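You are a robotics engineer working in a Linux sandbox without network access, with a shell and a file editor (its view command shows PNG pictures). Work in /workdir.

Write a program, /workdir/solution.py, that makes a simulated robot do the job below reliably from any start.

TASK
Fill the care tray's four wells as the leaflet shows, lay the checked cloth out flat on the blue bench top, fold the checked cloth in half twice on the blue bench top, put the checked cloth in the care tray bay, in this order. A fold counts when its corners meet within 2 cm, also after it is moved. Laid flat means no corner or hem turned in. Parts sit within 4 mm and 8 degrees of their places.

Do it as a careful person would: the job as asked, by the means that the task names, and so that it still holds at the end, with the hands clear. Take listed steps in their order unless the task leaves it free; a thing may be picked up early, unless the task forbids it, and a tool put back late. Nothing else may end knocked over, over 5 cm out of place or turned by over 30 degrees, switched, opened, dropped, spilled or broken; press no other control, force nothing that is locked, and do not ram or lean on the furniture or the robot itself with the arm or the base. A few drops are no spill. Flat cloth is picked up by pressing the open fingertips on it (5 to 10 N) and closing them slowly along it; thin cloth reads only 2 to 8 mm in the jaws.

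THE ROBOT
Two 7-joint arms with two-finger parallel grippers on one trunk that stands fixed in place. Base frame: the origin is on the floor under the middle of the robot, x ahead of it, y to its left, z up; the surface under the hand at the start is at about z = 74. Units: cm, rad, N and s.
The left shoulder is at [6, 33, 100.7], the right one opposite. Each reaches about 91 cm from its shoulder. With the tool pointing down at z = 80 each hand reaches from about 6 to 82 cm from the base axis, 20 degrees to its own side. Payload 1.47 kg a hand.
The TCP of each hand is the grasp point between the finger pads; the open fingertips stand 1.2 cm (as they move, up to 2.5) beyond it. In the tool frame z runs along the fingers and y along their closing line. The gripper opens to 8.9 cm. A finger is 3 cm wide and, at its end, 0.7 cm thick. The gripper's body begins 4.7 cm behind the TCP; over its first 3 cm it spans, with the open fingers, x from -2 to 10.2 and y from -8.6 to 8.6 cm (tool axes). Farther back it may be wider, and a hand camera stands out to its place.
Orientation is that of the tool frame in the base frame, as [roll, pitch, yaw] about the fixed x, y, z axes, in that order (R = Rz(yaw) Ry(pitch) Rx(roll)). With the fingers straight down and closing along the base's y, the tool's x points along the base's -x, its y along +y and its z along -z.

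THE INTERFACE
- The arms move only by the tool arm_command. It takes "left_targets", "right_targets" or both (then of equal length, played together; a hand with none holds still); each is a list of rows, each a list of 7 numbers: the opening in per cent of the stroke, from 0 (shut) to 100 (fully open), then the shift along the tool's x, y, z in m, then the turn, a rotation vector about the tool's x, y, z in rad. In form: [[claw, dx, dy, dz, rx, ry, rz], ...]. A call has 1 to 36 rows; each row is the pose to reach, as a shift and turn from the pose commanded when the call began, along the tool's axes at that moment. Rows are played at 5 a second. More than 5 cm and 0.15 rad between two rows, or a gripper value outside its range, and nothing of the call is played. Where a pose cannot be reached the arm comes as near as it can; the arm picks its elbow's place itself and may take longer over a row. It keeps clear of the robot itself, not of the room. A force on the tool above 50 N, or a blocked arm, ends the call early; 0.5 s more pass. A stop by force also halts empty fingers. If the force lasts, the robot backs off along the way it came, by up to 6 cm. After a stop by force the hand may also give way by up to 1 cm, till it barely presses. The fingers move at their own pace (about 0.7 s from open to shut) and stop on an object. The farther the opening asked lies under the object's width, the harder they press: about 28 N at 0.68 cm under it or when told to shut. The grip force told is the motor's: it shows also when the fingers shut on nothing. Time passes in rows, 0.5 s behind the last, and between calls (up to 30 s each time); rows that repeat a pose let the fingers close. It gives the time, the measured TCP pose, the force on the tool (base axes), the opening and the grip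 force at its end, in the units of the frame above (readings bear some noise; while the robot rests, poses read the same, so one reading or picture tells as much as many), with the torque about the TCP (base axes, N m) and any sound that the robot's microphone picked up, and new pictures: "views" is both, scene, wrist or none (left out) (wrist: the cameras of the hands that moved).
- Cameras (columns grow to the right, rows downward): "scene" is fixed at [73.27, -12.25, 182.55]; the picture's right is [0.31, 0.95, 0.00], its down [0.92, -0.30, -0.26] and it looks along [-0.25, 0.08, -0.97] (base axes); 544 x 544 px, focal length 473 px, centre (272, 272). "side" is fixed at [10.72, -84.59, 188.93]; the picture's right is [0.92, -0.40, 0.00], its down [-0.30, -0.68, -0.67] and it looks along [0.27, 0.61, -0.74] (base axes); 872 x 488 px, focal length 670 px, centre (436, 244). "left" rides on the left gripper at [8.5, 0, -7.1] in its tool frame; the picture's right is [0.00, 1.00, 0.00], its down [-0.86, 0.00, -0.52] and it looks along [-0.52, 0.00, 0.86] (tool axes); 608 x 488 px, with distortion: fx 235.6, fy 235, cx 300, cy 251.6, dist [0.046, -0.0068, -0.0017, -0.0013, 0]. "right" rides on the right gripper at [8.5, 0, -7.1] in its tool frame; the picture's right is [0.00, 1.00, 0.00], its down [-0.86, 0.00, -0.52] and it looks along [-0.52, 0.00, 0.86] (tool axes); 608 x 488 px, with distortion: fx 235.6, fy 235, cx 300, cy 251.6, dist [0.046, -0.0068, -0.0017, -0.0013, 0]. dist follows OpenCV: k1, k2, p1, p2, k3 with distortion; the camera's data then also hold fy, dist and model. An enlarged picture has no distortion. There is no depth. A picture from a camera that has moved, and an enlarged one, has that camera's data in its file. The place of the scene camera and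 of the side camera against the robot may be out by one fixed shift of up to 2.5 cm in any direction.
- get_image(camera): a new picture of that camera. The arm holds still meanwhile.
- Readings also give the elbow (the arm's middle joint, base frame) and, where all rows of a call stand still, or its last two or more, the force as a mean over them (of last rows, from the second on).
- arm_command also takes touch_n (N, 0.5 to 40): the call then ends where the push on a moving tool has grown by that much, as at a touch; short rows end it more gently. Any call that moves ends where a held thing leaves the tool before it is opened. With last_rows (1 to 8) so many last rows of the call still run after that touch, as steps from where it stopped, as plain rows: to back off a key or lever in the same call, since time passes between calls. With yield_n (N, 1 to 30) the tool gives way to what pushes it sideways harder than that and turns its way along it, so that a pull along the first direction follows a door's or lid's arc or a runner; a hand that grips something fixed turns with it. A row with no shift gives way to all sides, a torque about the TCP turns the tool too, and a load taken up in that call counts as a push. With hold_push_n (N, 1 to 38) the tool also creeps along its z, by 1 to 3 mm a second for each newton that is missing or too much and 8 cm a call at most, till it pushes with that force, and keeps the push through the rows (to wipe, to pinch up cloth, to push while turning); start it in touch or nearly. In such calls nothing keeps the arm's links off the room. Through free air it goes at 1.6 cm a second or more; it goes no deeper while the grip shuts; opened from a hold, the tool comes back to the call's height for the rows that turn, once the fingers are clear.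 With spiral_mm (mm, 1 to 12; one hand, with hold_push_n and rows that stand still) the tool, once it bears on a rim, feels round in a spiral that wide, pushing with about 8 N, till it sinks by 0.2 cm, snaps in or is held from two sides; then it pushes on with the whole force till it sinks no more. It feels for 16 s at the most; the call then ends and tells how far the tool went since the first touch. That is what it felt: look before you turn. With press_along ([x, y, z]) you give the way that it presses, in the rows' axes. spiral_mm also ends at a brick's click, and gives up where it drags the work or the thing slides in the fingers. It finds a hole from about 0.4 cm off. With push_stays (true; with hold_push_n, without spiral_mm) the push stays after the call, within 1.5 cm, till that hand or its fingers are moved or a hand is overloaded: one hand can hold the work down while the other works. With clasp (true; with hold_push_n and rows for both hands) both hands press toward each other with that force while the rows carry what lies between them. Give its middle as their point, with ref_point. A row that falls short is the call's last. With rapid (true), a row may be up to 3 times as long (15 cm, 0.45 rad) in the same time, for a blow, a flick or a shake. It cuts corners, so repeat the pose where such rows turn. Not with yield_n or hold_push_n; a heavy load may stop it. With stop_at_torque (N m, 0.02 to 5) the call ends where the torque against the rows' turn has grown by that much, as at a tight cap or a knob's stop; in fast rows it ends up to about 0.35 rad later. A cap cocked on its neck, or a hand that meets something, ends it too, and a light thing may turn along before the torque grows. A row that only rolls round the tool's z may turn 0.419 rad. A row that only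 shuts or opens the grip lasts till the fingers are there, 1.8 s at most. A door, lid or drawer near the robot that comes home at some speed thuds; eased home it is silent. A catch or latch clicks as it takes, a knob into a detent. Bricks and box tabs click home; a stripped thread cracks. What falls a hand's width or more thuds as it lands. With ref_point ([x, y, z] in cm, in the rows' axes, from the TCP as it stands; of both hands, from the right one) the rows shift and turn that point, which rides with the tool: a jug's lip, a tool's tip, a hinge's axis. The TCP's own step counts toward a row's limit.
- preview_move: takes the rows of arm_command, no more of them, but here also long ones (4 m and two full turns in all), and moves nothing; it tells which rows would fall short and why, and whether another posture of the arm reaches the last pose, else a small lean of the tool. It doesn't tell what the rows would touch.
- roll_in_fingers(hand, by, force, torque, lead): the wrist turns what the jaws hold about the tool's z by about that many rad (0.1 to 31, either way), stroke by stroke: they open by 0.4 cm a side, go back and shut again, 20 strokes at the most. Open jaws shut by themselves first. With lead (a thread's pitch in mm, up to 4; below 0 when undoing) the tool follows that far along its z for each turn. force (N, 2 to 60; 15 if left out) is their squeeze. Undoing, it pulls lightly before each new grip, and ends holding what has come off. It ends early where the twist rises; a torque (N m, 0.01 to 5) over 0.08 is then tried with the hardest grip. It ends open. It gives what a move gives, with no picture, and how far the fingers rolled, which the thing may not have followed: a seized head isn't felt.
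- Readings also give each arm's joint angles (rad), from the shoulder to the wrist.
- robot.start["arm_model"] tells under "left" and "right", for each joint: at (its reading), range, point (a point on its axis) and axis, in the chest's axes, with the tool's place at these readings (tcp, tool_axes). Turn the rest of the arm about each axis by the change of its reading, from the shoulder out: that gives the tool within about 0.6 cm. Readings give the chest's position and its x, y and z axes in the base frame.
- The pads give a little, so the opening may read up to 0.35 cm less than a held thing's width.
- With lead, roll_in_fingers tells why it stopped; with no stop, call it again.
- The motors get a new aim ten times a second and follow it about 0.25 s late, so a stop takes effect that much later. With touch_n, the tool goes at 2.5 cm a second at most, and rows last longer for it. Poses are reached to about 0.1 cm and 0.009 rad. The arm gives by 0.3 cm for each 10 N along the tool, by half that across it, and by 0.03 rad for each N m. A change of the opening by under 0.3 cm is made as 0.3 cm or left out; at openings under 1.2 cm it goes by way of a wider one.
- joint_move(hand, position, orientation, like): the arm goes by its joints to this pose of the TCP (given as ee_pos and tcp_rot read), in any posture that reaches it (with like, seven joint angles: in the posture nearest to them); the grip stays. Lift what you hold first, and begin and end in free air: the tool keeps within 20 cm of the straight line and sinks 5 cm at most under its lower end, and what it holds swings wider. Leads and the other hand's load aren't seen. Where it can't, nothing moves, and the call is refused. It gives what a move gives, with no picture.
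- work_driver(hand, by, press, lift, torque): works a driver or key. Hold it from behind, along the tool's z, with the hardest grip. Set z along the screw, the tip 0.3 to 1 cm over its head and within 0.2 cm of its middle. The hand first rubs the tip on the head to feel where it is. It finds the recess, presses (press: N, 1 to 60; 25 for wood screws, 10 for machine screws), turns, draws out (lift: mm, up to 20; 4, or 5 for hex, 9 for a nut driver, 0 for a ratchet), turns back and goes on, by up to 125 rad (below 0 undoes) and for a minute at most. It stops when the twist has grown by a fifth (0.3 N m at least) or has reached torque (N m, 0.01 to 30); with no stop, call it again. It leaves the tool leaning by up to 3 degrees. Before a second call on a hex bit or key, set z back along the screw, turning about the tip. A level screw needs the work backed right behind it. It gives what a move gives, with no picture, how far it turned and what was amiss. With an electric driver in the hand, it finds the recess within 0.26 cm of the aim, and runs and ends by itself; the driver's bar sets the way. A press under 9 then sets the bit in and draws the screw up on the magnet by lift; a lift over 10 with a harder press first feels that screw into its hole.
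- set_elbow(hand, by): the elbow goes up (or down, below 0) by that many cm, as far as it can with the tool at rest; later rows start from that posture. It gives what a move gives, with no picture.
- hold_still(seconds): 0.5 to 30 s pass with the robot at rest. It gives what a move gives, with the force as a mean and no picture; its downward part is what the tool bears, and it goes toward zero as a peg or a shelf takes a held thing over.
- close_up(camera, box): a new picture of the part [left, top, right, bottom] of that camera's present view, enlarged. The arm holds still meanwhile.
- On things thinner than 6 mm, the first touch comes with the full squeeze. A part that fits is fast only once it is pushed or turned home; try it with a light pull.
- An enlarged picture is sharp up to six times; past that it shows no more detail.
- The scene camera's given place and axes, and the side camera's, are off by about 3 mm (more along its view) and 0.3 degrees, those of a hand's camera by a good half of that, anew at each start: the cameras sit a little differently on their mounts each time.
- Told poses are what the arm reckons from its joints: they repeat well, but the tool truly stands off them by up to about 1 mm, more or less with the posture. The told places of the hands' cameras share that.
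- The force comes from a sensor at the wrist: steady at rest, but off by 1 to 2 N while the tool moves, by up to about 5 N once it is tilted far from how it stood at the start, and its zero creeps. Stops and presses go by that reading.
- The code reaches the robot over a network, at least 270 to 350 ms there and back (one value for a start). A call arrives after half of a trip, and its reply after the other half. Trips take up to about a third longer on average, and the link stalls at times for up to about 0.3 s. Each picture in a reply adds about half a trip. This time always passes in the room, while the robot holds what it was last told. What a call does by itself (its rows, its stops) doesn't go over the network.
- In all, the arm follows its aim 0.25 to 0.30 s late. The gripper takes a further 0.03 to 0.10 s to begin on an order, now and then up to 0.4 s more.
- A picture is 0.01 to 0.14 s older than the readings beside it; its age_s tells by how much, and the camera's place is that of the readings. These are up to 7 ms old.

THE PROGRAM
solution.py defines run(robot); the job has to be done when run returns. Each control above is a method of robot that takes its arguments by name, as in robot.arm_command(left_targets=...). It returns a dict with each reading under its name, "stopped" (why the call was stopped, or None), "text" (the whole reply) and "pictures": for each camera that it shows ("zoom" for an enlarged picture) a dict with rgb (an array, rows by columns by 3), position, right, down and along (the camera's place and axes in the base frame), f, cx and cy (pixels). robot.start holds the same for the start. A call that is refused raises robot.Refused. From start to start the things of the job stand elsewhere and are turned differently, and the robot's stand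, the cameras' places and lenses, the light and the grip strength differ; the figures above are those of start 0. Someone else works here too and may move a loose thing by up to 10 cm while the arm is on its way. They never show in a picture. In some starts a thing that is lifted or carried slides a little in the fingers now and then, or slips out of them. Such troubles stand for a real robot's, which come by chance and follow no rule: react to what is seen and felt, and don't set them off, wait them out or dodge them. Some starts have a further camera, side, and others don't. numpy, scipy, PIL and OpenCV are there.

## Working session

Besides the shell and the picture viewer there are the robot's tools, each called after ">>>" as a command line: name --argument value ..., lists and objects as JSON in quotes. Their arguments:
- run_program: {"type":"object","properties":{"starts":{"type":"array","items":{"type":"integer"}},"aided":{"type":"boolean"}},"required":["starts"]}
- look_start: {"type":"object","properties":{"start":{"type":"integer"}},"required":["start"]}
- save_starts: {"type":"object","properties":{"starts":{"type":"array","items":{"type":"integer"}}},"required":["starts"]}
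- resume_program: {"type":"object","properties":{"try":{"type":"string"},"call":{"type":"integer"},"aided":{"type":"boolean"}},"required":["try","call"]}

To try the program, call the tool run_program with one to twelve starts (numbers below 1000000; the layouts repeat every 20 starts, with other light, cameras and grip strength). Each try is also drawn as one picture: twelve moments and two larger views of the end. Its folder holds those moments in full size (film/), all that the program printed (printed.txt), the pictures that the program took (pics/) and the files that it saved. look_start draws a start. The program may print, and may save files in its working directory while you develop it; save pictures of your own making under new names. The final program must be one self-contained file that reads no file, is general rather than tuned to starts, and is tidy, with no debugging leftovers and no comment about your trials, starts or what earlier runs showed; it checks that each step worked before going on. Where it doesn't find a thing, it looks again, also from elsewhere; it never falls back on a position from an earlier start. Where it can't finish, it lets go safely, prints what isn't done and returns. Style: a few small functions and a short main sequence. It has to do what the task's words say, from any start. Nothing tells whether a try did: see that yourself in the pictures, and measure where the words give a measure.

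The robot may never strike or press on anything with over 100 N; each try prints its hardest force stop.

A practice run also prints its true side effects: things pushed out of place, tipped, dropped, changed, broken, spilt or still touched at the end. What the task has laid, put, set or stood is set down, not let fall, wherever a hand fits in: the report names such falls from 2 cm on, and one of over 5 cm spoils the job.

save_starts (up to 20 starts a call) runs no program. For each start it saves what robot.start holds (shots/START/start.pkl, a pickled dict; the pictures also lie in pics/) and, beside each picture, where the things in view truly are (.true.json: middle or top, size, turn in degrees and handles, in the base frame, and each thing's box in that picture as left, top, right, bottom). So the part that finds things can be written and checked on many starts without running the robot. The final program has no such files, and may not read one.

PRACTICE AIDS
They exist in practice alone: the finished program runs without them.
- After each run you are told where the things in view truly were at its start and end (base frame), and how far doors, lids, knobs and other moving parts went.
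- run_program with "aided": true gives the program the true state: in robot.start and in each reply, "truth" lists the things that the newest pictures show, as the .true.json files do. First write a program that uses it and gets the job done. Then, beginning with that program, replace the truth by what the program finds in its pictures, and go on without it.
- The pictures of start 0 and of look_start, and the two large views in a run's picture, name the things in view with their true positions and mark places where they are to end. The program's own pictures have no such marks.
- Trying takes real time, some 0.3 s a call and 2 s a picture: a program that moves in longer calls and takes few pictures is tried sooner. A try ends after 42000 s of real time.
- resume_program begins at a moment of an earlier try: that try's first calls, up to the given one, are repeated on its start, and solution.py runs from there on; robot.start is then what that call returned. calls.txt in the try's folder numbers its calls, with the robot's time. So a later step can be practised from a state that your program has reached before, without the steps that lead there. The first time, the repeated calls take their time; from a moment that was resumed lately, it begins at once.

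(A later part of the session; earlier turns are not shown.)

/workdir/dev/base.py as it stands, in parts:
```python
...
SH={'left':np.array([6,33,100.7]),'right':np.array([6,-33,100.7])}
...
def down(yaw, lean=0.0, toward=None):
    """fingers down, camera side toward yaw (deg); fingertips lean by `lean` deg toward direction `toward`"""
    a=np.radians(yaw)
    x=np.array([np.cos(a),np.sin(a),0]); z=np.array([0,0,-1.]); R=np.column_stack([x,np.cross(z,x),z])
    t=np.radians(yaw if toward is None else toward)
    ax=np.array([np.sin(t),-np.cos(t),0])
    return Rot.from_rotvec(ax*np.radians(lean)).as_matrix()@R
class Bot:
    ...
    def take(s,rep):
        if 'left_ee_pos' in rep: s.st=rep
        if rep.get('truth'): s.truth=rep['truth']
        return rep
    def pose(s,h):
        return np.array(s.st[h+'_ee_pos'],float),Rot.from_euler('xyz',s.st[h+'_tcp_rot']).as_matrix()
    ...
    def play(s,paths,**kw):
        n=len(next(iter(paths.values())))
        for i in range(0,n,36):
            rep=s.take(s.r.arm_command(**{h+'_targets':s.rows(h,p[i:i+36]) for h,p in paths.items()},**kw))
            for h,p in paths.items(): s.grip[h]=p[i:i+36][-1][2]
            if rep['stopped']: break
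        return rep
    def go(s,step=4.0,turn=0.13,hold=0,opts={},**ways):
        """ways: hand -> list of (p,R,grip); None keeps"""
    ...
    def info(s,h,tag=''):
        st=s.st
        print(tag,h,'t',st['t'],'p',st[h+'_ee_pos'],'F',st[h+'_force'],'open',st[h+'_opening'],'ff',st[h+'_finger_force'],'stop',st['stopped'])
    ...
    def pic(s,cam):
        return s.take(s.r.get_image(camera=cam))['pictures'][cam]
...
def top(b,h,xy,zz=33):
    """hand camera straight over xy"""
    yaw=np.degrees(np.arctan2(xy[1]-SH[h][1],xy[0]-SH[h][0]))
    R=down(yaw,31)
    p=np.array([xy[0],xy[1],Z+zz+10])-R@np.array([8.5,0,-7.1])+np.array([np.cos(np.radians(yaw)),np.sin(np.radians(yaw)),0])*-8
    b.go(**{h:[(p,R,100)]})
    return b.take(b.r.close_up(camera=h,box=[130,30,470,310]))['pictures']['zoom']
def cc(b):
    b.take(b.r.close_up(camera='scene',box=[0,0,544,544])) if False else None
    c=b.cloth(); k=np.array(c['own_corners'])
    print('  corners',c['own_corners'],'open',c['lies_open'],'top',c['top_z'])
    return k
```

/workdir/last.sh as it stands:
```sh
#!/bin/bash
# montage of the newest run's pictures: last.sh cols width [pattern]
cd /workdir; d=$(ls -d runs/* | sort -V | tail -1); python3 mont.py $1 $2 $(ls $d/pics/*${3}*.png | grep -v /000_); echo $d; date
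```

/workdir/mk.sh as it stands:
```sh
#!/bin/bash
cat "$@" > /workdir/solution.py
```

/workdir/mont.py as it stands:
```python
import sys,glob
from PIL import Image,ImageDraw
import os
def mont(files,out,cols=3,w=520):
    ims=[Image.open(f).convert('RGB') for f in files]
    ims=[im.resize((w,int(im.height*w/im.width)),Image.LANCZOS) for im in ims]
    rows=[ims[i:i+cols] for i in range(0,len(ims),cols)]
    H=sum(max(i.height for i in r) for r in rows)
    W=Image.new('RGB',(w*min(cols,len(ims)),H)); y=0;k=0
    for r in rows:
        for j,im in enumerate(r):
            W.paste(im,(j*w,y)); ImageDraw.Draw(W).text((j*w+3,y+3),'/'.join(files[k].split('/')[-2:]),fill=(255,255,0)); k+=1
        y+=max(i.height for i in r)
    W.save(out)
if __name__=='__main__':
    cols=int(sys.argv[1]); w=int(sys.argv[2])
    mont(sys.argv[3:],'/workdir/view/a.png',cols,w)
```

View /workdir/view/a.png

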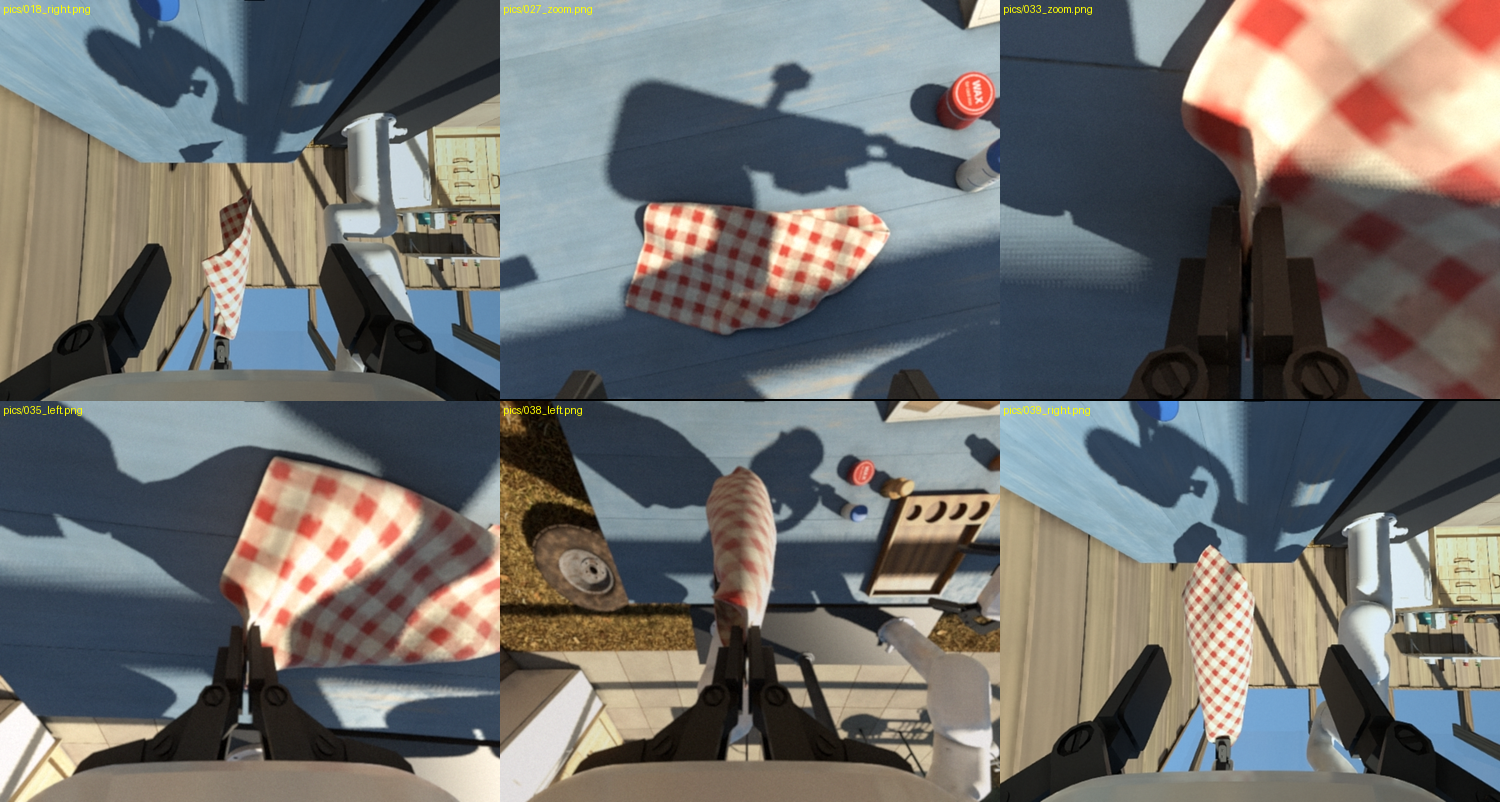

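```bash
cd /workdir; tail -2 runs/005_start0/calls.txt; cat > dev/e1.py <<'EOF'
def run(robot):
    b=Bot(robot)
    b.go(right=[([35,-25,Z+35],down(0),100)])
    R=down(0)
    b.go(step=2.5,left=[([42,55,Z+46],R,0),([42,48,Z+43],R,0),([42,10,Z+6],R,0),([42,6,Z+3.5],R,0)])
    b.go(left=[(None,None,50)]); b.go(left=[([42,6,Z+15],R,50)])
    top(b,'left',(42,27)); k=cc(b)
EOF
./mk.sh dev/base.py dev/e1.py
```

```text
27 62.2 s get_image
28 62.8 s get_image
```

>>> resume_program --try "005_start0" --call 28 --aided true

```text
start 0: the program ran to its end; ended at 83 s after 7 calls; force stops 0; side effects: none; picture: runs/006_start0/film.png
truly, at the start (base frame, cm): flax oil bottle middle [57.7, -36.8, 78.9], turned -12.0 degrees; wax tin middle [56.4, -3.4, 75.7], turned 177.0 degrees; scouring salt jar middle [47.9, -3.6, 77.5], turned -53.0 degrees; pot brush middle [53.1, -12.7, 77.5], turned 180.0 degrees; checked cloth middle [46.1, 40.6, 75.6], its own corners [[41.1, 45.5, 74.1], [33.6, 39.7, 74.9], [54.0, 40.8, 74.1], [52.5, 50.4, 74.1]], 29% lying open; blue bench top top [53.0, 5.0, 74.0], turned -90.0 degrees; care tray bay top [33.5, -28.0, 74.6], turned -90.0 degrees; care tray middle [36.6, -28.0, 75.4], turned -90.0 degrees; leaflet middle [75.8, -27.3, 87.3], turned -89.0 degrees
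truly, at the end (base frame, cm): flax oil bottle middle [57.7, -36.8, 78.9], turned -12.0 degrees; wax tin middle [56.4, -3.4, 75.7], turned 177.0 degrees; scouring salt jar middle [47.9, -3.6, 77.5], turned -53.0 degrees; pot brush middle [53.1, -12.7, 77.5], turned 180.0 degrees; checked cloth middle [43.5, 24.3, 74.6], its own corners [[51.1, 32.9, 74.9], [40.7, 6.3, 74.4], [22.4, 27.5, 74.1], [44.4, 44.1, 74.1]], 71% lying open; blue bench top top [53.0, 5.0, 74.0], turned -90.0 degrees; care tray bay top [33.5, -28.0, 74.6], turned -90.0 degrees; care tray middle [36.6, -28.0, 75.4], turned -90.0 degrees
  corners [[51.1, 32.9, 74.9], [40.7, 6.3, 74.4], [22.4, 27.5, 74.1], [44.4, 44.1, 74.1]] open 0.71 top 76.7
```

```bash
/workdir/last.sh 2 600 zoom
```

```text
runs/006_start0
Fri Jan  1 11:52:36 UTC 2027
```

View /workdir/view/a.png

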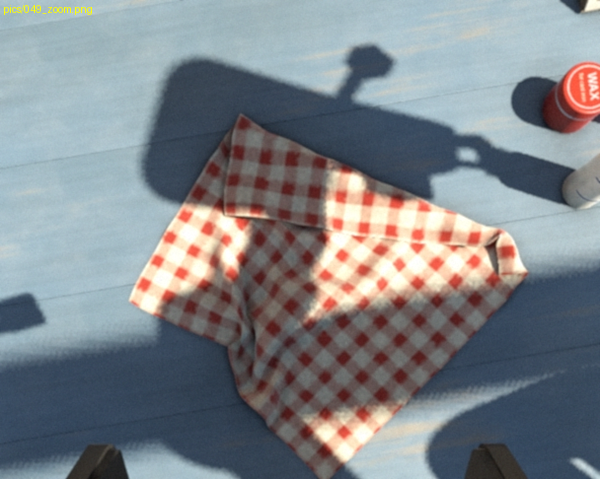

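```bash
cd /workdir; cat > dev/kin.py <<'EOF'
class Kin:
    def __init__(s,start,h):
        m=start['arm_model'][h]; c=np.array(start['chest position'])
        s.at=np.array(m['at']); s.lim=np.array(m['range']); s.pt=np.array(m['point'])+c; s.ax=np.array(m['axis']); s.ax/=np.linalg.norm(s.ax,axis=1)[:,None]
        s.p=np.array(m['tcp'])+c; s.R=Rot.from_matrix(np.array(m['tool_axes']).T).as_matrix(); s.h=h
    def fk(s,q):
        R=np.eye(3); t=np.zeros(3); pts=[]; axs=[]
        Rs=Rot.from_rotvec(s.ax*(q-s.at)[:,None]).as_matrix()
        for i in range(7):
            pts.append(R@s.pt[i]+t); axs.append(R@s.ax[i])
            t=t+R@(s.pt[i]-Rs[i]@s.pt[i]); R=R@Rs[i]
        return R@s.p+t,R@s.R,np.array(pts),np.array(axs)
    def ik(s,p,R,q=None):
        if q is None:
            a=np.arctan2(p[1]-s.pt[0][1],p[0]-s.pt[0][0]); sg=s.ax[0][2]
            y=(np.arctan2(R[1,0],R[0,0])-a+np.pi)%(2*np.pi)-np.pi
            q=np.array([a*sg,0,0,1.6,0,1.5,-y*sg])
        q=np.array(q,float)
        for it in range(80):
            pp,RR,pts,axs=s.fk(q)
            e=np.r_[(p-pp)/30,Rot.from_matrix(R@RR.T).as_rotvec()]
            J=np.vstack([np.cross(axs,pp-pts).T/30,axs.T])
            Ji=J.T@np.linalg.inv(J@J.T+1e-3*np.eye(6))
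            n=np.zeros(7); n[2]=-0.3*q[2]
            dq=Ji@e+(np.eye(7)-Ji@J)@n*(it<50)
            q=np.clip(q+dq*min(1,0.3/(np.abs(dq).max()+1e-9)),s.lim[:,0]+0.05,s.lim[:,1]-0.05)
            if np.abs(dq).max()<1e-3: break
        return q,np.linalg.norm(e)*30
EOF
cat dev/base.py dev/kin.py > /tmp/t.py; cat >> /tmp/t.py <<'EOF'
st=pickle.load(open('shots/0/start.pkl','rb'))
np.set_printoptions(precision=2,suppress=True,linewidth=150)
for h in ('left','right'):
    k=Kin(st,h)
    p,R,pts,axs=k.fk(np.zeros(7)); print(h,p,R,pts,axs)
k=Kin(st,'left')
for lean in (0,15,30,45):
  for z in (76.5,90,110,125):
    ok=[r for r in range(5,95) if k.ik(np.array([6+r,33,z]),down(0,lean))[1]<0.05]
    print(lean,z,ok[0],ok[-1],len(ok), k.ik(np.array([6+ok[0]+3,33,z]),down(0,lean))[0], k.ik(np.array([6+ok[-1]-3,33,z]),down(0,lean))[0])
EOF
python3 /tmp/t.py
```

```text
left [ -4.12  33.   188.92] [[-1. -0.  0.]
 [ 0. -1. -0.]
 [ 0. -0.  1.]] [[  6.    33.   100.69]
 [  6.    33.   100.69]
 [  6.    33.   129.99]
 [ 11.24  33.   129.99]
 [  3.49  33.   164.24]
 [  3.49  33.   164.24]
 [ -4.12  33.   173.94]] [[ 0.  0. -1.]
 [ 0.  1.  0.]
 [-0.  0. -1.]
 [ 0.  1. -0.]
 [-0. -0. -1.]
 [ 0.  1. -0.]
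 [-0.  0. -1.]]
right [ -4.09 -33.   188.92] [[-1. -0.  0.]
 [ 0. -1.  0.]
 [ 0.  0.  1.]] [[  6.   -33.   100.69]
 [  6.   -33.   100.69]
 [  6.   -33.   129.99]
 [ 11.25 -33.   129.99]
 [  3.51 -33.   164.24]
 [  3.51 -33.   164.24]
 [ -4.09 -33.   173.94]] [[ 0.  0.  1.]
 [-0.  1.  0.]
 [ 0. -0.  1.]
 [-0.  1.  0.]
 [ 0.  0.  1.]
 [-0.  1.  0.]
 [ 0.  0.  1.]]
0 76.5 23 72 50 [-0.   -0.21 -0.    2.99 -0.    0.36  0.  ] [-0.    1.03  0.    1.06 -0.    1.05  0.  ]
0 90 13 71 59 [ 0.   -1.29 -0.    3.06 -0.    1.37  0.  ] [-0.    0.84  0.    1.   -0.    1.3   0.  ]
0 110 5 62 58 [ 0.   -1.33 -0.    2.45 -0.    2.02  0.  ] [-0.    0.46  0.    1.04 -0.    1.64 -0.  ]
0 125 5 50 46 [ 0.   -0.96 -0.    1.84 -0.    2.26  0.  ] [-0.    0.23  0.    0.9  -0.    2.01 -0.  ]
15 76.5 29 78 50 [-0.   -0.06  0.    2.99 -0.   -0.05  0.  ] [-0.    1.07  0.    1.07 -0.    0.74  0.  ]
15 90 24 77 54 [ 0.   -0.92 -0.    3.03 -0.    0.78  0.  ] [-0.    0.85  0.    1.07 -0.    0.96  0.  ]
15 110 5 70 66 [ 0.   -1.57 -0.    2.53 -0.    1.92  0.  ] [-0.    0.52  0.    1.03 -0.    1.33  0.  ]
15 125 5 59 55 [ 0.   -1.16 -0.    1.95 -0.    2.09  0.  ] [-0.    0.27  0.    0.93 -0.    1.67 -0.  ]
30 76.5 33 83 51 [-0.    0.18  0.    2.99  0.   -0.56 -0.  ] [-0.    1.14 -0.    1.06 -0.    0.42  0.  ]
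30 90 33 83 51 [-0.   -0.57 -0.    2.99 -0.    0.2   0.  ] [-0.    0.93  0.    1.06 -0.    0.64  0.  ]
30 110 5 78 74 [ 0.   -1.84  0.    2.63 -0.    1.83  0.  ] [-0.    0.63  0.    0.98 -0.    1.01  0.  ]
30 125 5 68 64 [ 0.   -1.37  0.    2.09 -0.    1.9   0.  ] [-0.    0.35  0.    0.97 -0.    1.3   0.  ]
45 76.5 32 86 55 [-0.    0.55  0.    3.03  0.   -1.23 -0.  ] [ 0.    1.23 -0.    1.06 -0.    0.06  0.  ]
45 90 38 87 50 [-0.   -0.27  0.    3.   -0.   -0.37  0.  ] [-0.    1.   -0.    1.08 -0.    0.27  0.  ]
45 110 15 84 70 [ 0.   -1.87 -0.    2.87 -0.    1.35  0.  ] [-0.    0.71  0.    1.   -0.    0.64  0.  ]
45 125 5 76 72 [ 0.   -1.6   0.    2.25 -0.    1.7   0.  ] [-0.    0.44  0.    1.   -0.    0.91  0.  ]
```

```bash
cd /workdir; tail -1 runs/006_start0/calls.txt; cat >> dev/base.py <<'EOF'
def ang(v): return np.degrees(np.arctan2(v[1],v[0]))
def wrap(a): return (a+180)%360-180
def near_yaw(a,ref): return ref+(a-ref+90)%180-90
def radial(h,xy): return ang(np.asarray(xy)[:2]-SH[h][:2])
def pinch2(b,spec,opening=50,force=7,n=10):
    """spec: hand -> (xy,R)"""
    b.go(**{h:[([xy[0],xy[1],Z+12],R,opening),([xy[0],xy[1],Z+3.6],R,opening)] for h,(xy,R) in spec.items()})
    for h,(xy,R) in spec.items():
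        b.go(step=0.5,opts=dict(touch_n=3),**{h:[([xy[0],xy[1],Z+0.5],R,opening)]})
        p,_=b.pose(h)
        path=[(p,R,opening)]*3+[(p,R,opening*(1-i/n)) for i in range(1,n+1)]+[(p,R,0)]*2
        b.play({h:path},hold_push_n=force); b.info(h,'pinch z0=%.2f'%p[2])
def jm(b,h,p,R):
    q,e=Kin(b.r.start if 'arm_model' in b.r.start else ST0,h).ik(np.array(p,float),R)
    return b.take(b.r.joint_move(hand=h,position=list(map(float,p)),orientation=Rot.from_matrix(R).as_euler('xyz').tolist(),like=q.tolist()))
EOF
cat > dev/e1.py <<'EOF'
def run(robot):
    b=Bot(robot); print('arm_model' in robot.start)
    k=cc(b)[:,:2]; m=k.mean(0)
    spec={}
    for h,i in (('right',2),('left',3)):
        d=(m-k[i]); d/=np.linalg.norm(d)
        xy=k[i]+2.0*d
        spec[h]=(xy,down(near_yaw(ang(d)+90,radial(h,xy))))
    print({h:ang(v[1][:,0]) for h,v in spec.items()})
    b.go(left=[([45,45,Z+25],spec['left'][1],50)]); print(b.st['left_joint angles'],b.st['right_joint angles'])
    pinch2(b,spec,opening=55)
    b.take(robot.close_up(camera='left',box=[200,170,400,370]))
    b.take(robot.close_up(camera='right',box=[200,170,400,370]))
    b.go(step=2.5,**{h:[([*spec[h][0],Z+20],)] for h in spec}); cc(b)
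    b.go(step=2.5,left=[([60,33,Z+36],down(0+45),0)],right=[([60,8,Z+36],down(45+45),0)]); b.pic('left'); b.pic('right'); cc(b)
    b.info('left'); b.info('right')
    for y in (1,2,3):
        b.go(step=0.5,left=[([60,33+y,Z+36],)],hold=3); b.info('left');  b.info('right')
    b.pic('scene'); b.pic('side'); cc(b)
EOF
./mk.sh dev/base.py dev/kin.py dev/e1.py
```

```text
35 82.4 s close_up
```

>>> resume_program --try "006_start0" --call 35 --aided true

```text
start 0: the program ran to its end; ended at 138 s after 17 calls; force stops 0; side effects: oiling cloth is still touched; picture: runs/007_start0/film.png
truly, at the start (base frame, cm): flax oil bottle middle [57.7, -36.8, 78.9], turned -12.0 degrees; wax tin middle [56.4, -3.4, 75.7], turned 177.0 degrees; scouring salt jar middle [47.9, -3.6, 77.5], turned -53.0 degrees; pot brush middle [53.1, -12.7, 77.5], turned 180.0 degrees; checked cloth middle [46.1, 40.6, 75.6], its own corners [[41.1, 45.5, 74.1], [33.6, 39.7, 74.9], [54.0, 40.8, 74.1], [52.5, 50.4, 74.1]], 29% lying open; blue bench top top [53.0, 5.0, 74.0], turned -90.0 degrees; care tray bay top [33.5, -28.0, 74.6], turned -90.0 degrees; care tray middle [36.6, -28.0, 75.4], turned -90.0 degrees; leaflet middle [75.8, -27.3, 87.3], turned -89.0 degrees
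truly, at the end (base frame, cm): flax oil bottle middle [57.7, -36.8, 78.9], turned -12.0 degrees; wax tin middle [56.4, -3.4, 75.7], turned 177.0 degrees; scouring salt jar middle [47.9, -3.6, 77.5], turned -53.0 degrees; pot brush middle [53.1, -12.7, 77.5], turned 180.0 degrees; checked cloth middle [59.3, 25.8, 92.1], its own corners [[63.7, 44.1, 79.8], [59.3, 12.8, 74.6], [54.9, 11.1, 102.7], [59.8, 35.7, 108.0]], 14% lying open; blue bench top top [53.0, 5.0, 74.0], turned -90.0 degrees; care tray bay top [33.5, -28.0, 74.6], turned -90.0 degrees
True
  corners [[51.1, 32.9, 74.9], [40.7, 6.3, 74.4], [22.4, 27.5, 74.1], [44.4, 44.1, 74.1]] open 0.71 top 76.7
{'right': np.float64(90.66426912905987), 'left': np.float64(-16.152821388780666)}
[-0.518, -0.229, 0.204, 2.206, 0.045, 1.155, -0.62] [-0.796, -0.857, 0.642, 2.194, 0.476, 1.679, -0.284]
pinch z0=76.49 right t 104.7 p [25.05, 27.25, 76.64] F [1.4, -0.1, 6.6] open 0.32 ff 4.6 stop None
pinch z0=76.48 left t 120.7 p [43.96, 42.19, 76.6] F [-0.8, -1.0, 7.1] open 0.32 ff 9.2 stop None
  corners [[51.3, 33.1, 74.2], [38.9, 6.8, 74.4], [24.9, 27.4, 74.2], [43.8, 42.3, 74.6]] open 0.74 top 76.6
  corners [[61.2, 41.1, 76.8], [57.4, 9.0, 74.6], [54.9, 10.9, 102.6], [58.2, 33.8, 104.8]] open 0.14 top 106.5
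 left t 128.3 p [58.4, 33.98, 106.79] F [0.1, -0.2, 0.0] open 0.32 ff 8.3 stop None
 right t 128.3 p [54.93, 10.63, 105.08] F [0.0, 0.2, 0.2] open 0.28 ff 4.2 stop None
 left t 132.4 p [60.03, 34.02, 110.0] F [0.1, 0.1, -0.3] open 0.32 ff 8.6 stop None
 right t 132.4 p [54.94, 10.63, 105.09] F [0.1, 0.3, 0.1] open 0.28 ff 3.7 stop None
 left t 134.3 p [59.97, 34.96, 109.95] F [-0.3, -1.6, -0.1] open 0.32 ff 8.0 stop None
 right t 134.3 p [54.94, 10.65, 105.1] F [0.2, 1.2, 0.3] open 0.28 ff 3.7 stop None
 left t 136.3 p [60.02, 35.85, 109.94] F [-0.5, -3.7, -0.7] open 0.32 ff 8.9 stop None
 right t 136.3 p [54.93, 10.81, 105.15] F [0.8, 3.6, 1.0] open 0.28 ff 4.1 stop None
  corners [[64.1, 43.9, 79.8], [59.4, 12.9, 74.6], [54.9, 11.1, 102.7], [59.8, 35.7, 108.0]] open 0.14 top 109.6
```

```bash
/workdir/last.sh 3 500
```

```text
runs/007_start0
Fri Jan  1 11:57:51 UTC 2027
```

View /workdir/view/a.png

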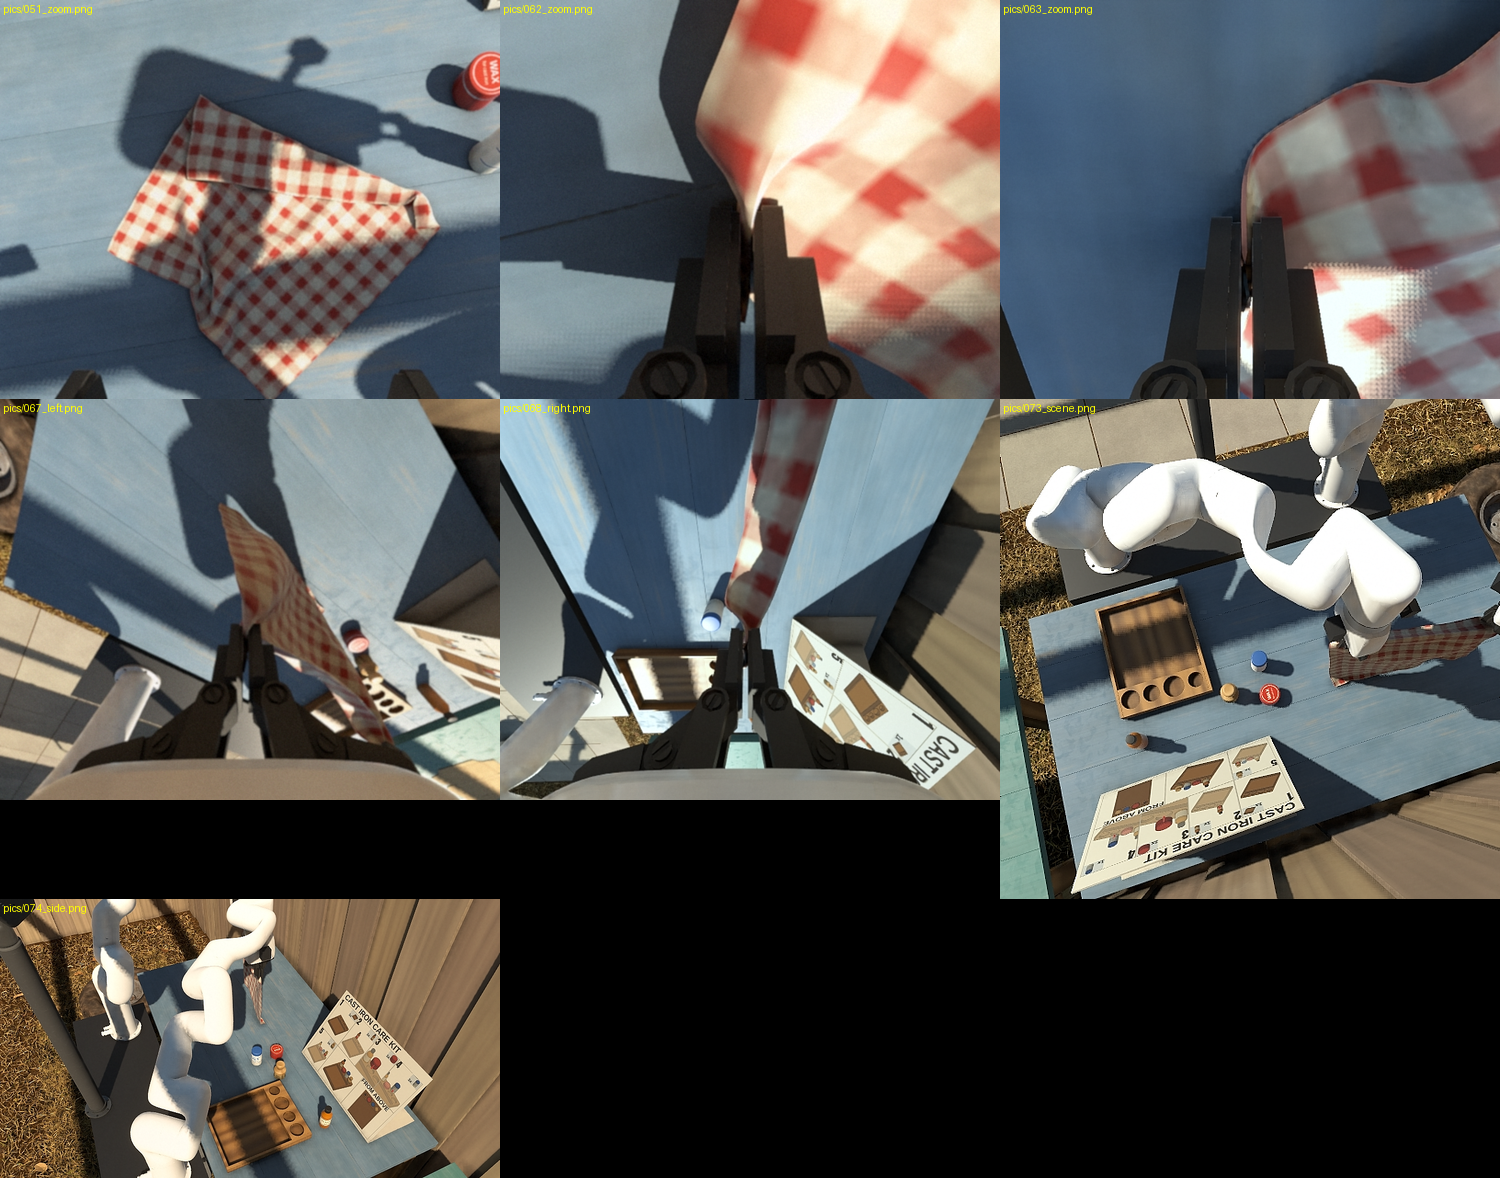

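```bash
cd /workdir; tail -22 runs/007_start0/calls.txt | tr '\n' ';'; cat > dev/e1.py <<'EOF'
def run(robot):
    b=Bot(robot)
    RL=down(-45); RR=down(45)
    RL=down(135); RL=down(-45)
    def W(x,z,w=12.6,y=18): return ([x,y+w,Z+z],RL,0),([x,y-w,Z+z],RR,0)
    def both(pts,**kw):
        ws=[W(*p) for p in pts]
        return b.go(left=[w[0] for w in ws],right=[w[1] for w in ws],**kw)
    b.go(left=[([58,33,Z+36],)],right=[([52,10,Z+33],)])
    both([(40,36),(27,36)],step=2.5,hold=5); b.info('left'); b.info('right'); cc(b); b.pic('scene')
    both([(29,31),(36,29),(60,5),(64,3.2)],step=1.5); b.info('left'); b.info('right'); cc(b)
    b.go(left=[(None,None,45)],right=[(None,None,45)],hold=2)
    b.go(left=[([64,30.6,Z+15],)],right=[([62,5.4,Z+15],)]); 
    b.go(right=[([40,-25,Z+30],down(0),100)])
    top(b,'left',(48,18)); k=cc(b)
EOF
./mk.sh dev/base.py dev/kin.py dev/e1.py
```

```text
31 76.6 s arm_command;32 78.1 s arm_command;33 79.6 s arm_command;34 82.1 s arm_command;35 82.4 s close_up;36 85.5 s arm_command;37 89.7 s arm_command;38 95.8 s arm_command;39 104.7 s arm_command;40 110.2 s arm_command;41 120.7 s arm_command;42 121.0 s close_up;43 121.5 s close_up;44 122.7 s arm_command;45 128.3 s arm_command;46 128.6 s get_image;47 129.1 s get_image;48 132.4 s arm_command;49 134.3 s arm_command;50 136.3 s arm_command;51 136.7 s get_image;52 137.2 s get_image;
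```

>>> resume_program --try "007_start0" --call 52 --aided true

```text
start 0: the program ran to its end; ended at 163 s after 9 calls; force stops 0; side effects: none; picture: runs/008_start0/film.png
truly, at the start (base frame, cm): flax oil bottle middle [57.7, -36.8, 78.9], turned -12.0 degrees; wax tin middle [56.4, -3.4, 75.7], turned 177.0 degrees; scouring salt jar middle [47.9, -3.6, 77.5], turned -53.0 degrees; pot brush middle [53.1, -12.7, 77.5], turned 180.0 degrees; checked cloth middle [46.1, 40.6, 75.6], its own corners [[41.1, 45.5, 74.1], [33.6, 39.7, 74.9], [54.0, 40.8, 74.1], [52.5, 50.4, 74.1]], 29% lying open; blue bench top top [53.0, 5.0, 74.0], turned -90.0 degrees; care tray bay top [33.5, -28.0, 74.6], turned -90.0 degrees; care tray middle [36.6, -28.0, 75.4], turned -90.0 degrees; leaflet middle [75.8, -27.3, 87.3], turned -89.0 degrees
truly, at the end (base frame, cm): flax oil bottle middle [57.7, -36.8, 78.9], turned -12.0 degrees; wax tin middle [56.4, -3.4, 75.7], turned 177.0 degrees; scouring salt jar middle [47.9, -3.6, 77.5], turned -53.0 degrees; pot brush middle [53.1, -12.7, 77.5], turned 180.0 degrees; checked cloth middle [51.9, 18.3, 74.4], its own corners [[40.1, 37.1, 74.1], [33.8, 4.5, 74.1], [66.4, 2.9, 74.7], [63.4, 30.8, 74.3]], 85% lying open; blue bench top top [53.0, 5.0, 74.0], turned -90.0 degrees; care tray bay top [33.5, -28.0, 74.6], turned -90.0 degrees; care tray middle [36.6, -28.0, 75.4], turned -90.0 degrees; leaflet middle [75.8, -27.3, 87.3], turned -89.0 degrees
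 left t 144.2 p [26.98, 30.61, 110.05] F [0.2, -0.2, 0.0] open 0.32 ff 8.8 stop None
 right t 144.2 p [26.92, 5.5, 109.96] F [0.2, -0.1, 0.0] open 0.28 ff 4.0 stop None
  corners [[29.6, 34.3, 79.8], [25.2, 2.7, 78.7], [27.1, 5.8, 107.5], [26.9, 30.7, 108.0]] open 0.14 top 109.7
 left t 152.6 p [64.04, 30.41, 77.25] F [-0.1, -0.3, 0.7] open 0.32 ff 8.5 stop None
 right t 152.6 p [63.92, 5.32, 77.14] F [0.1, 0.2, 1.4] open 0.28 ff 4.0 stop None
  corners [[40.1, 37.1, 74.1], [33.8, 4.5, 74.1], [64.1, 5.6, 74.6], [64.0, 30.5, 75.2]] open 0.83 top 76.9
  corners [[40.1, 37.1, 74.1], [33.8, 4.5, 74.1], [66.4, 2.9, 74.7], [63.4, 30.8, 74.3]] open 0.85 top 76.8
```

```bash
/workdir/last.sh 3 500
```

```text
runs/008_start0
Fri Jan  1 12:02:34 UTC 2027
```

View /workdir/view/a.png

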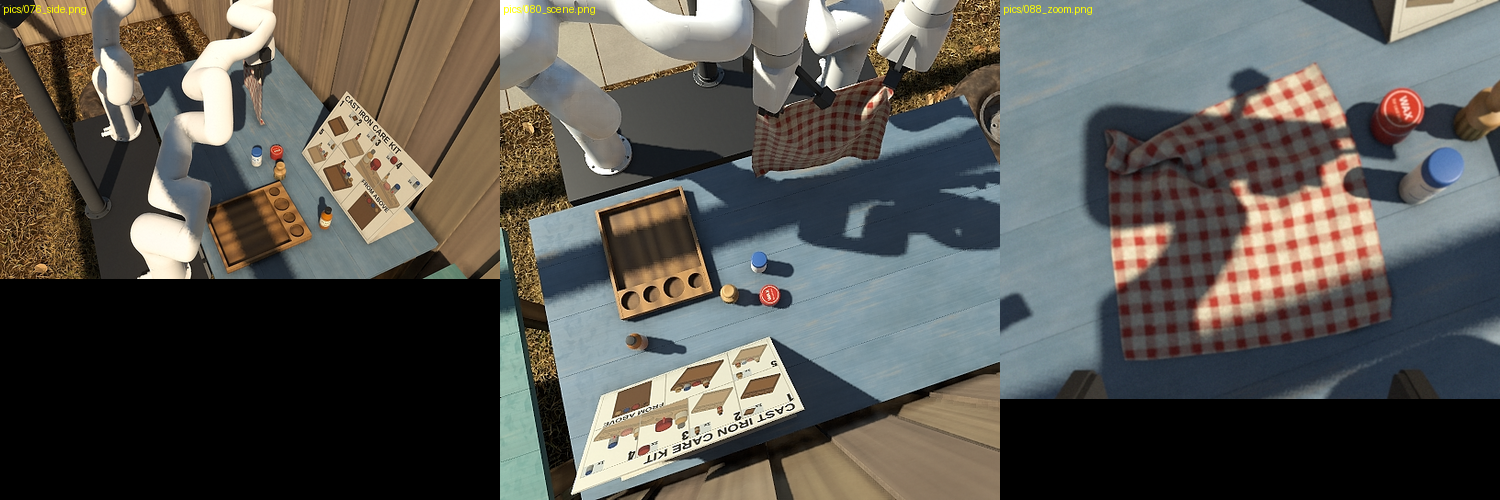

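```bash
cd /workdir; tail -1 runs/008_start0/calls.txt; cat >> dev/base.py <<'EOF'
def unit(v): v=np.asarray(v,float); return v/np.linalg.norm(v)
def pinch3(b,spec,steps=(45,45,45,35,25,14,0,0),force=7,z0=2.9):
    op=steps[0]
    b.go(**{h:[([xy[0],xy[1],Z+10],R,op),([xy[0],xy[1],Z+z0],R,op)] for h,(xy,R) in spec.items()})
    t=b.st['t']
    b.play({h:[(b.pose(h)[0],R,g) for g in steps] for h,(xy,R) in spec.items()},hold_push_n=force)
    for h in spec: b.info(h,'pinch dt=%.1f'%(b.st['t']-t))
def fz(b,hs=('left','right')):
    for h in hs: b.take(b.r.close_up(camera=h,box=[170,170,430,380]))
EOF
cat > dev/e1.py <<'EOF'
def run(robot):
    b=Bot(robot)
    k=cc(b)[:,:2]; m=k.mean(0)
    e=unit(k[0]-k[1]); n=np.array([e[1],-e[0]])  # n points into the cloth
    spec={'left':(k[0]-1.7*e+1.3*n,down(ang(e))),'right':(k[1]+1.7*e+1.3*n,down(ang(-e)))}
    b.go(left=[([*spec['left'][0],Z+20],spec['left'][1],45)],right=[([*spec['right'][0],Z+20],spec['right'][1],45)])
    pinch3(b,spec); fz(b)
    RL=down(90); RR=down(-90)
    def W(x,z,w=14.5,y=20): return ([x,y+w,Z+z],RL,0),([x,y-w,Z+z],RR,0)
    def both(pts,**kw):
        ws=[W(*p) for p in pts]
        return b.go(left=[w[0] for w in ws],right=[w[1] for w in ws],**kw)
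    both([(40,20),(48,37),(50,37)],step=2.5,hold=5); b.info('left'); b.info('right'); cc(b); fz(b)
    both([(52,37),(52,34),(46,32),(30,14),(29,3.0)][:3]+[(31,15)],step=1.5); b.info('left'); b.info('right'); cc(b)
    both([(50,37),(34,37),(34,34),(40,32),(62,8),(65,3)],step=1.5); b.info('left'); b.info('right'); cc(b); fz(b)
    b.go(left=[(None,None,45)],right=[(None,None,45)],hold=2); fz(b)
    both([(65,12)]) if False else b.go(left=[([65,34.5,Z+15],)],right=[([63,5.5,Z+15],)]); 
    b.go(right=[([40,-25,Z+30],down(-45),100)])
    top(b,'left',(50,20)); k=cc(b)
EOF
./mk.sh dev/base.py dev/kin.py dev/e1.py
```

```text
61 162.7 s close_up
```

>>> resume_program --try "008_start0" --call 61 --aided true

```text
start 0: the program ran to its end; ended at 219 s after 20 calls; force stops 0; side effects: none; picture: runs/009_start0/film.png
truly, at the start (base frame, cm): flax oil bottle middle [57.7, -36.8, 78.9], turned -12.0 degrees; wax tin middle [56.4, -3.4, 75.7], turned 177.0 degrees; scouring salt jar middle [47.9, -3.6, 77.5], turned -53.0 degrees; pot brush middle [53.1, -12.7, 77.5], turned 180.0 degrees; checked cloth middle [46.1, 40.6, 75.6], its own corners [[41.1, 45.5, 74.1], [33.6, 39.7, 74.9], [54.0, 40.8, 74.1], [52.5, 50.4, 74.1]], 29% lying open; blue bench top top [53.0, 5.0, 74.0], turned -90.0 degrees; care tray bay top [33.5, -28.0, 74.6], turned -90.0 degrees; care tray middle [36.6, -28.0, 75.4], turned -90.0 degrees; leaflet middle [75.8, -27.3, 87.3], turned -89.0 degrees
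truly, at the end (base frame, cm): flax oil bottle middle [57.7, -36.8, 78.9], turned -12.0 degrees; wax tin middle [56.4, -3.4, 75.7], turned 177.0 degrees; scouring salt jar middle [47.9, -3.6, 77.5], turned -53.0 degrees; pot brush middle [53.1, -12.7, 77.5], turned 180.0 degrees; checked cloth middle [53.9, 19.7, 74.3], its own corners [[65.1, 36.3, 74.2], [62.6, 4.3, 74.6], [38.2, 3.9, 74.1], [38.5, 36.1, 74.1]], 85% lying open; blue bench top top [53.0, 5.0, 74.0], turned -90.0 degrees; care tray bay top [33.5, -28.0, 74.6], turned -90.0 degrees; care tray middle [36.6, -28.0, 75.4], turned -90.0 degrees; leaflet middle [75.8, -27.3, 87.3], turned -89.0 degrees
  corners [[40.1, 37.1, 74.1], [33.8, 4.5, 74.1], [66.4, 2.9, 74.7], [63.4, 30.8, 74.3]] open 0.85 top 76.8
pinch dt=8.1 left t 176.7 p [41.3, 35.16, 76.65] F [0.3, 0.4, 5.5] open 0.32 ff 3.4 stop None
pinch dt=8.1 right t 176.7 p [35.51, 6.04, 76.64] F [0.9, -0.4, 6.8] open 0.32 ff 3.1 stop None
 left t 183.0 p [49.95, 34.51, 110.72] F [0.1, -0.1, -0.2] open 0.32 ff 3.1 stop None
 right t 183.0 p [50.04, 5.6, 110.47] F [-0.2, 0.0, -0.3] open 0.32 ff 2.8 stop None
  corners [[49.9, 36.2, 108.2], [49.9, 4.0, 107.9], [51.7, 5.0, 78.1], [51.8, 36.0, 78.5]] open 0.11 top 109.8
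 left t 190.0 p [30.91, 34.53, 89.04] F [0.0, 0.0, 0.1] open 0.32 ff 2.7 stop None
 right t 190.0 p [30.96, 5.5, 89.01] F [-0.2, 0.1, 0.0] open 0.32 ff 3.2 stop None
  corners [[30.9, 36.2, 86.5], [30.9, 3.9, 86.5], [47.8, 4.2, 74.6], [48.4, 35.7, 75.4]] open 0.57 top 88.1
 left t 204.7 p [65.08, 34.34, 77.04] F [-0.2, -0.3, 0.5] open 0.32 ff 3.5 stop None
 right t 204.7 p [65.01, 5.46, 76.98] F [0.2, 0.2, 0.3] open 0.32 ff 2.5 stop None
  corners [[65.0, 36.0, 74.6], [64.9, 3.9, 74.5], [38.2, 3.9, 74.1], [38.5, 36.1, 74.1]] open 0.84 top 76.1
  corners [[65.1, 36.3, 74.2], [62.6, 4.3, 74.6], [38.2, 3.9, 74.1], [38.5, 36.1, 74.1]] open 0.85 top 76.7
```

```bash
/workdir/last.sh 4 380
```

```text
runs/009_start0
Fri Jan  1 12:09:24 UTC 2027
```

View /workdir/view/a.png

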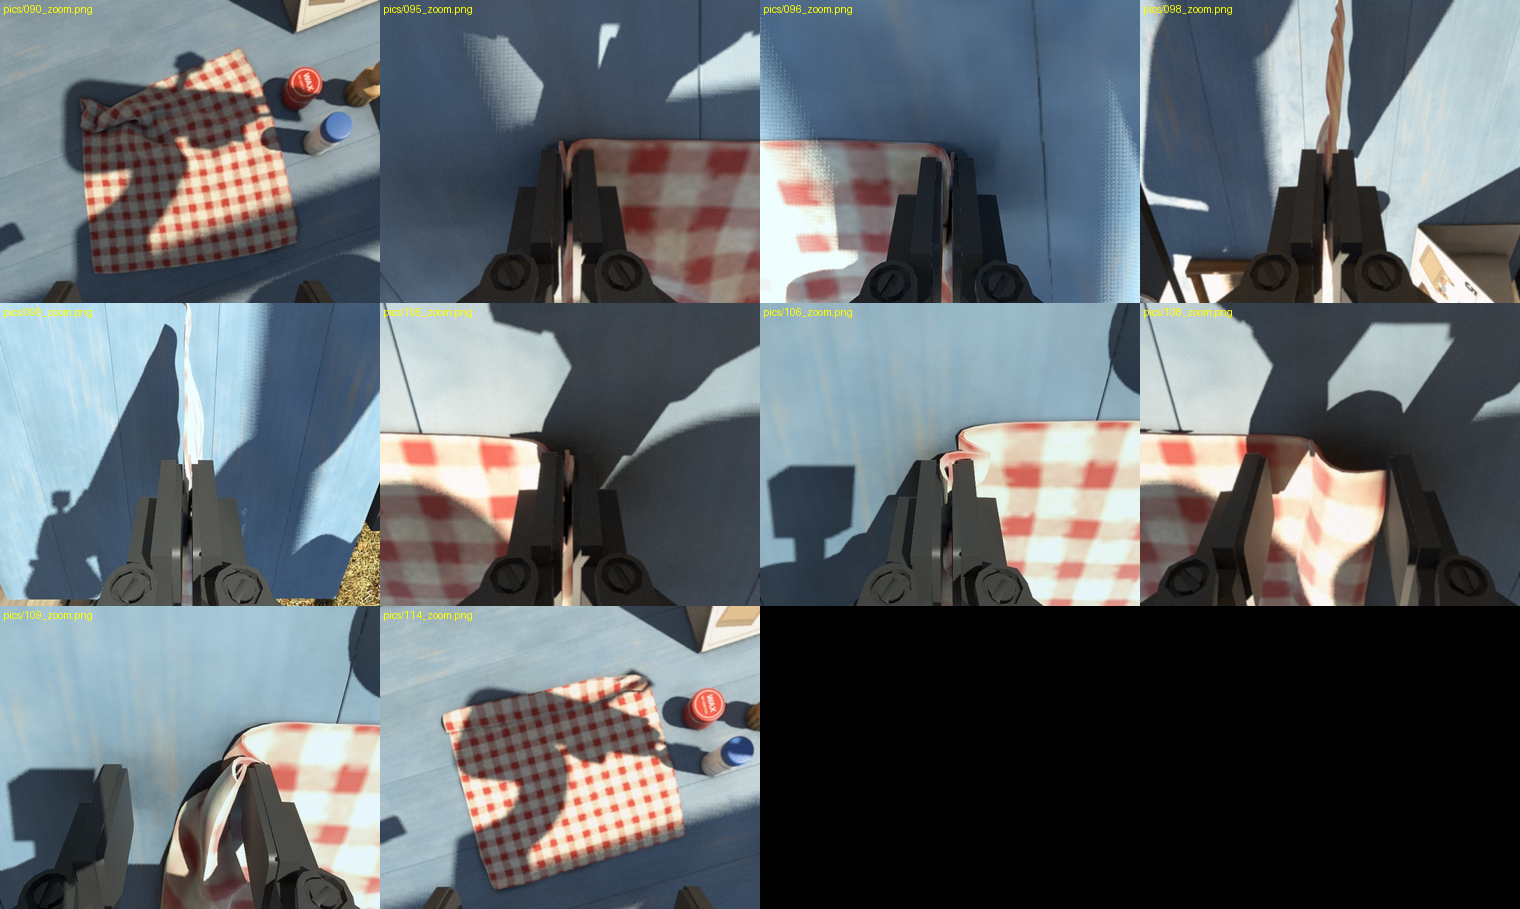

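```bash
cd /workdir; cat > dev/e1.py <<'EOF'
def run(robot):
    b=Bot(robot)
    k=cc(b)[:,:2]; m=k.mean(0)
    e=unit(k[0]-k[1]); n=np.array([e[1],-e[0]])  # n points into the cloth
    spec={'left':(k[0]-1.7*e+0.6*n,down(ang(e))),'right':(k[1]+1.7*e+0.6*n,down(ang(-e)))}
    b.go(left=[([*spec['left'][0],Z+20],spec['left'][1],45)],right=[([*spec['right'][0],Z+20],spec['right'][1],45)])
    pinch3(b,spec,steps=(45,45,45,30,15,0)); fz(b)
    RL=down(90); RR=down(-90)
    def W(x,z,w=14.5,y=20,g=0): return ([x,y+w,Z+z],RL,g),([x,y-w,Z+z],RR,g)
    def both(pts,**kw):
        ws=[W(*p) for p in pts]
        return b.go(left=[w[0] for w in ws],right=[w[1] for w in ws],**kw)
    both([(40,20),(40,37),(27,37),(27,34.5)],step=2.5,hold=4); b.info('left'); b.info('right'); cc(b)
    both([(33,32),(58,7),(62,3.6),(65,3)],step=1.5); b.info('left'); b.info('right'); cc(b); fz(b)
    b.go(left=[(None,None,45)],right=[(None,None,45)],hold=2); fz(b)
    b.go(left=[([65,34.5,Z+15],)],right=[([63,5.5,Z+15],)]); 
    b.go(right=[([45,-10,Z+25],down(-90),45)])
    top(b,'left',(50,20)); k=cc(b)[:,:2]
    # fold 1: far edge toward the robot
    e=unit(k[0]-k[1]); n=-np.array([e[1],-e[0]])
    spec={'left':(k[0]-1.7*e+0.6*n,down(ang(e))),'right':(k[1]+1.7*e+0.6*n,down(ang(-e)))}
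    b.go(left=[([*spec['left'][0],Z+20],spec['left'][1],45)],right=[([*spec['right'][0],Z+20],spec['right'][1],45)])
    pinch3(b,spec,steps=(45,45,45,30,15,0)); fz(b); cc(b)
    ways={}
    for h,a,t in (('left',spec['left'][0],k[3]-1.7*e),('right',spec['right'][0],k[2]+1.7*e)):
        t=t-1.5*n
        ways[h]=[([*(a+(t-a)*f),Z+z],) for f,z in ((0.05,6),(0.25,12),(0.5,14),(0.75,11),(0.95,5.5),(1,3.5))]
    b.go(step=1.5,**ways); cc(b); fz(b)
    b.go(left=[(None,None,45)],right=[(None,None,45)],hold=2); fz(b); cc(b)
    b.go(**{h:[(b.pose(h)[0]+[0,0,12],)] for h in ways})
    b.go(right=[([45,-10,Z+25],down(-90),45)])
    top(b,'left',(45,20)); k=cc(b)[:,:2]
EOF
./mk.sh dev/base.py dev/kin.py dev/e1.py
```

```text
(no output)
```

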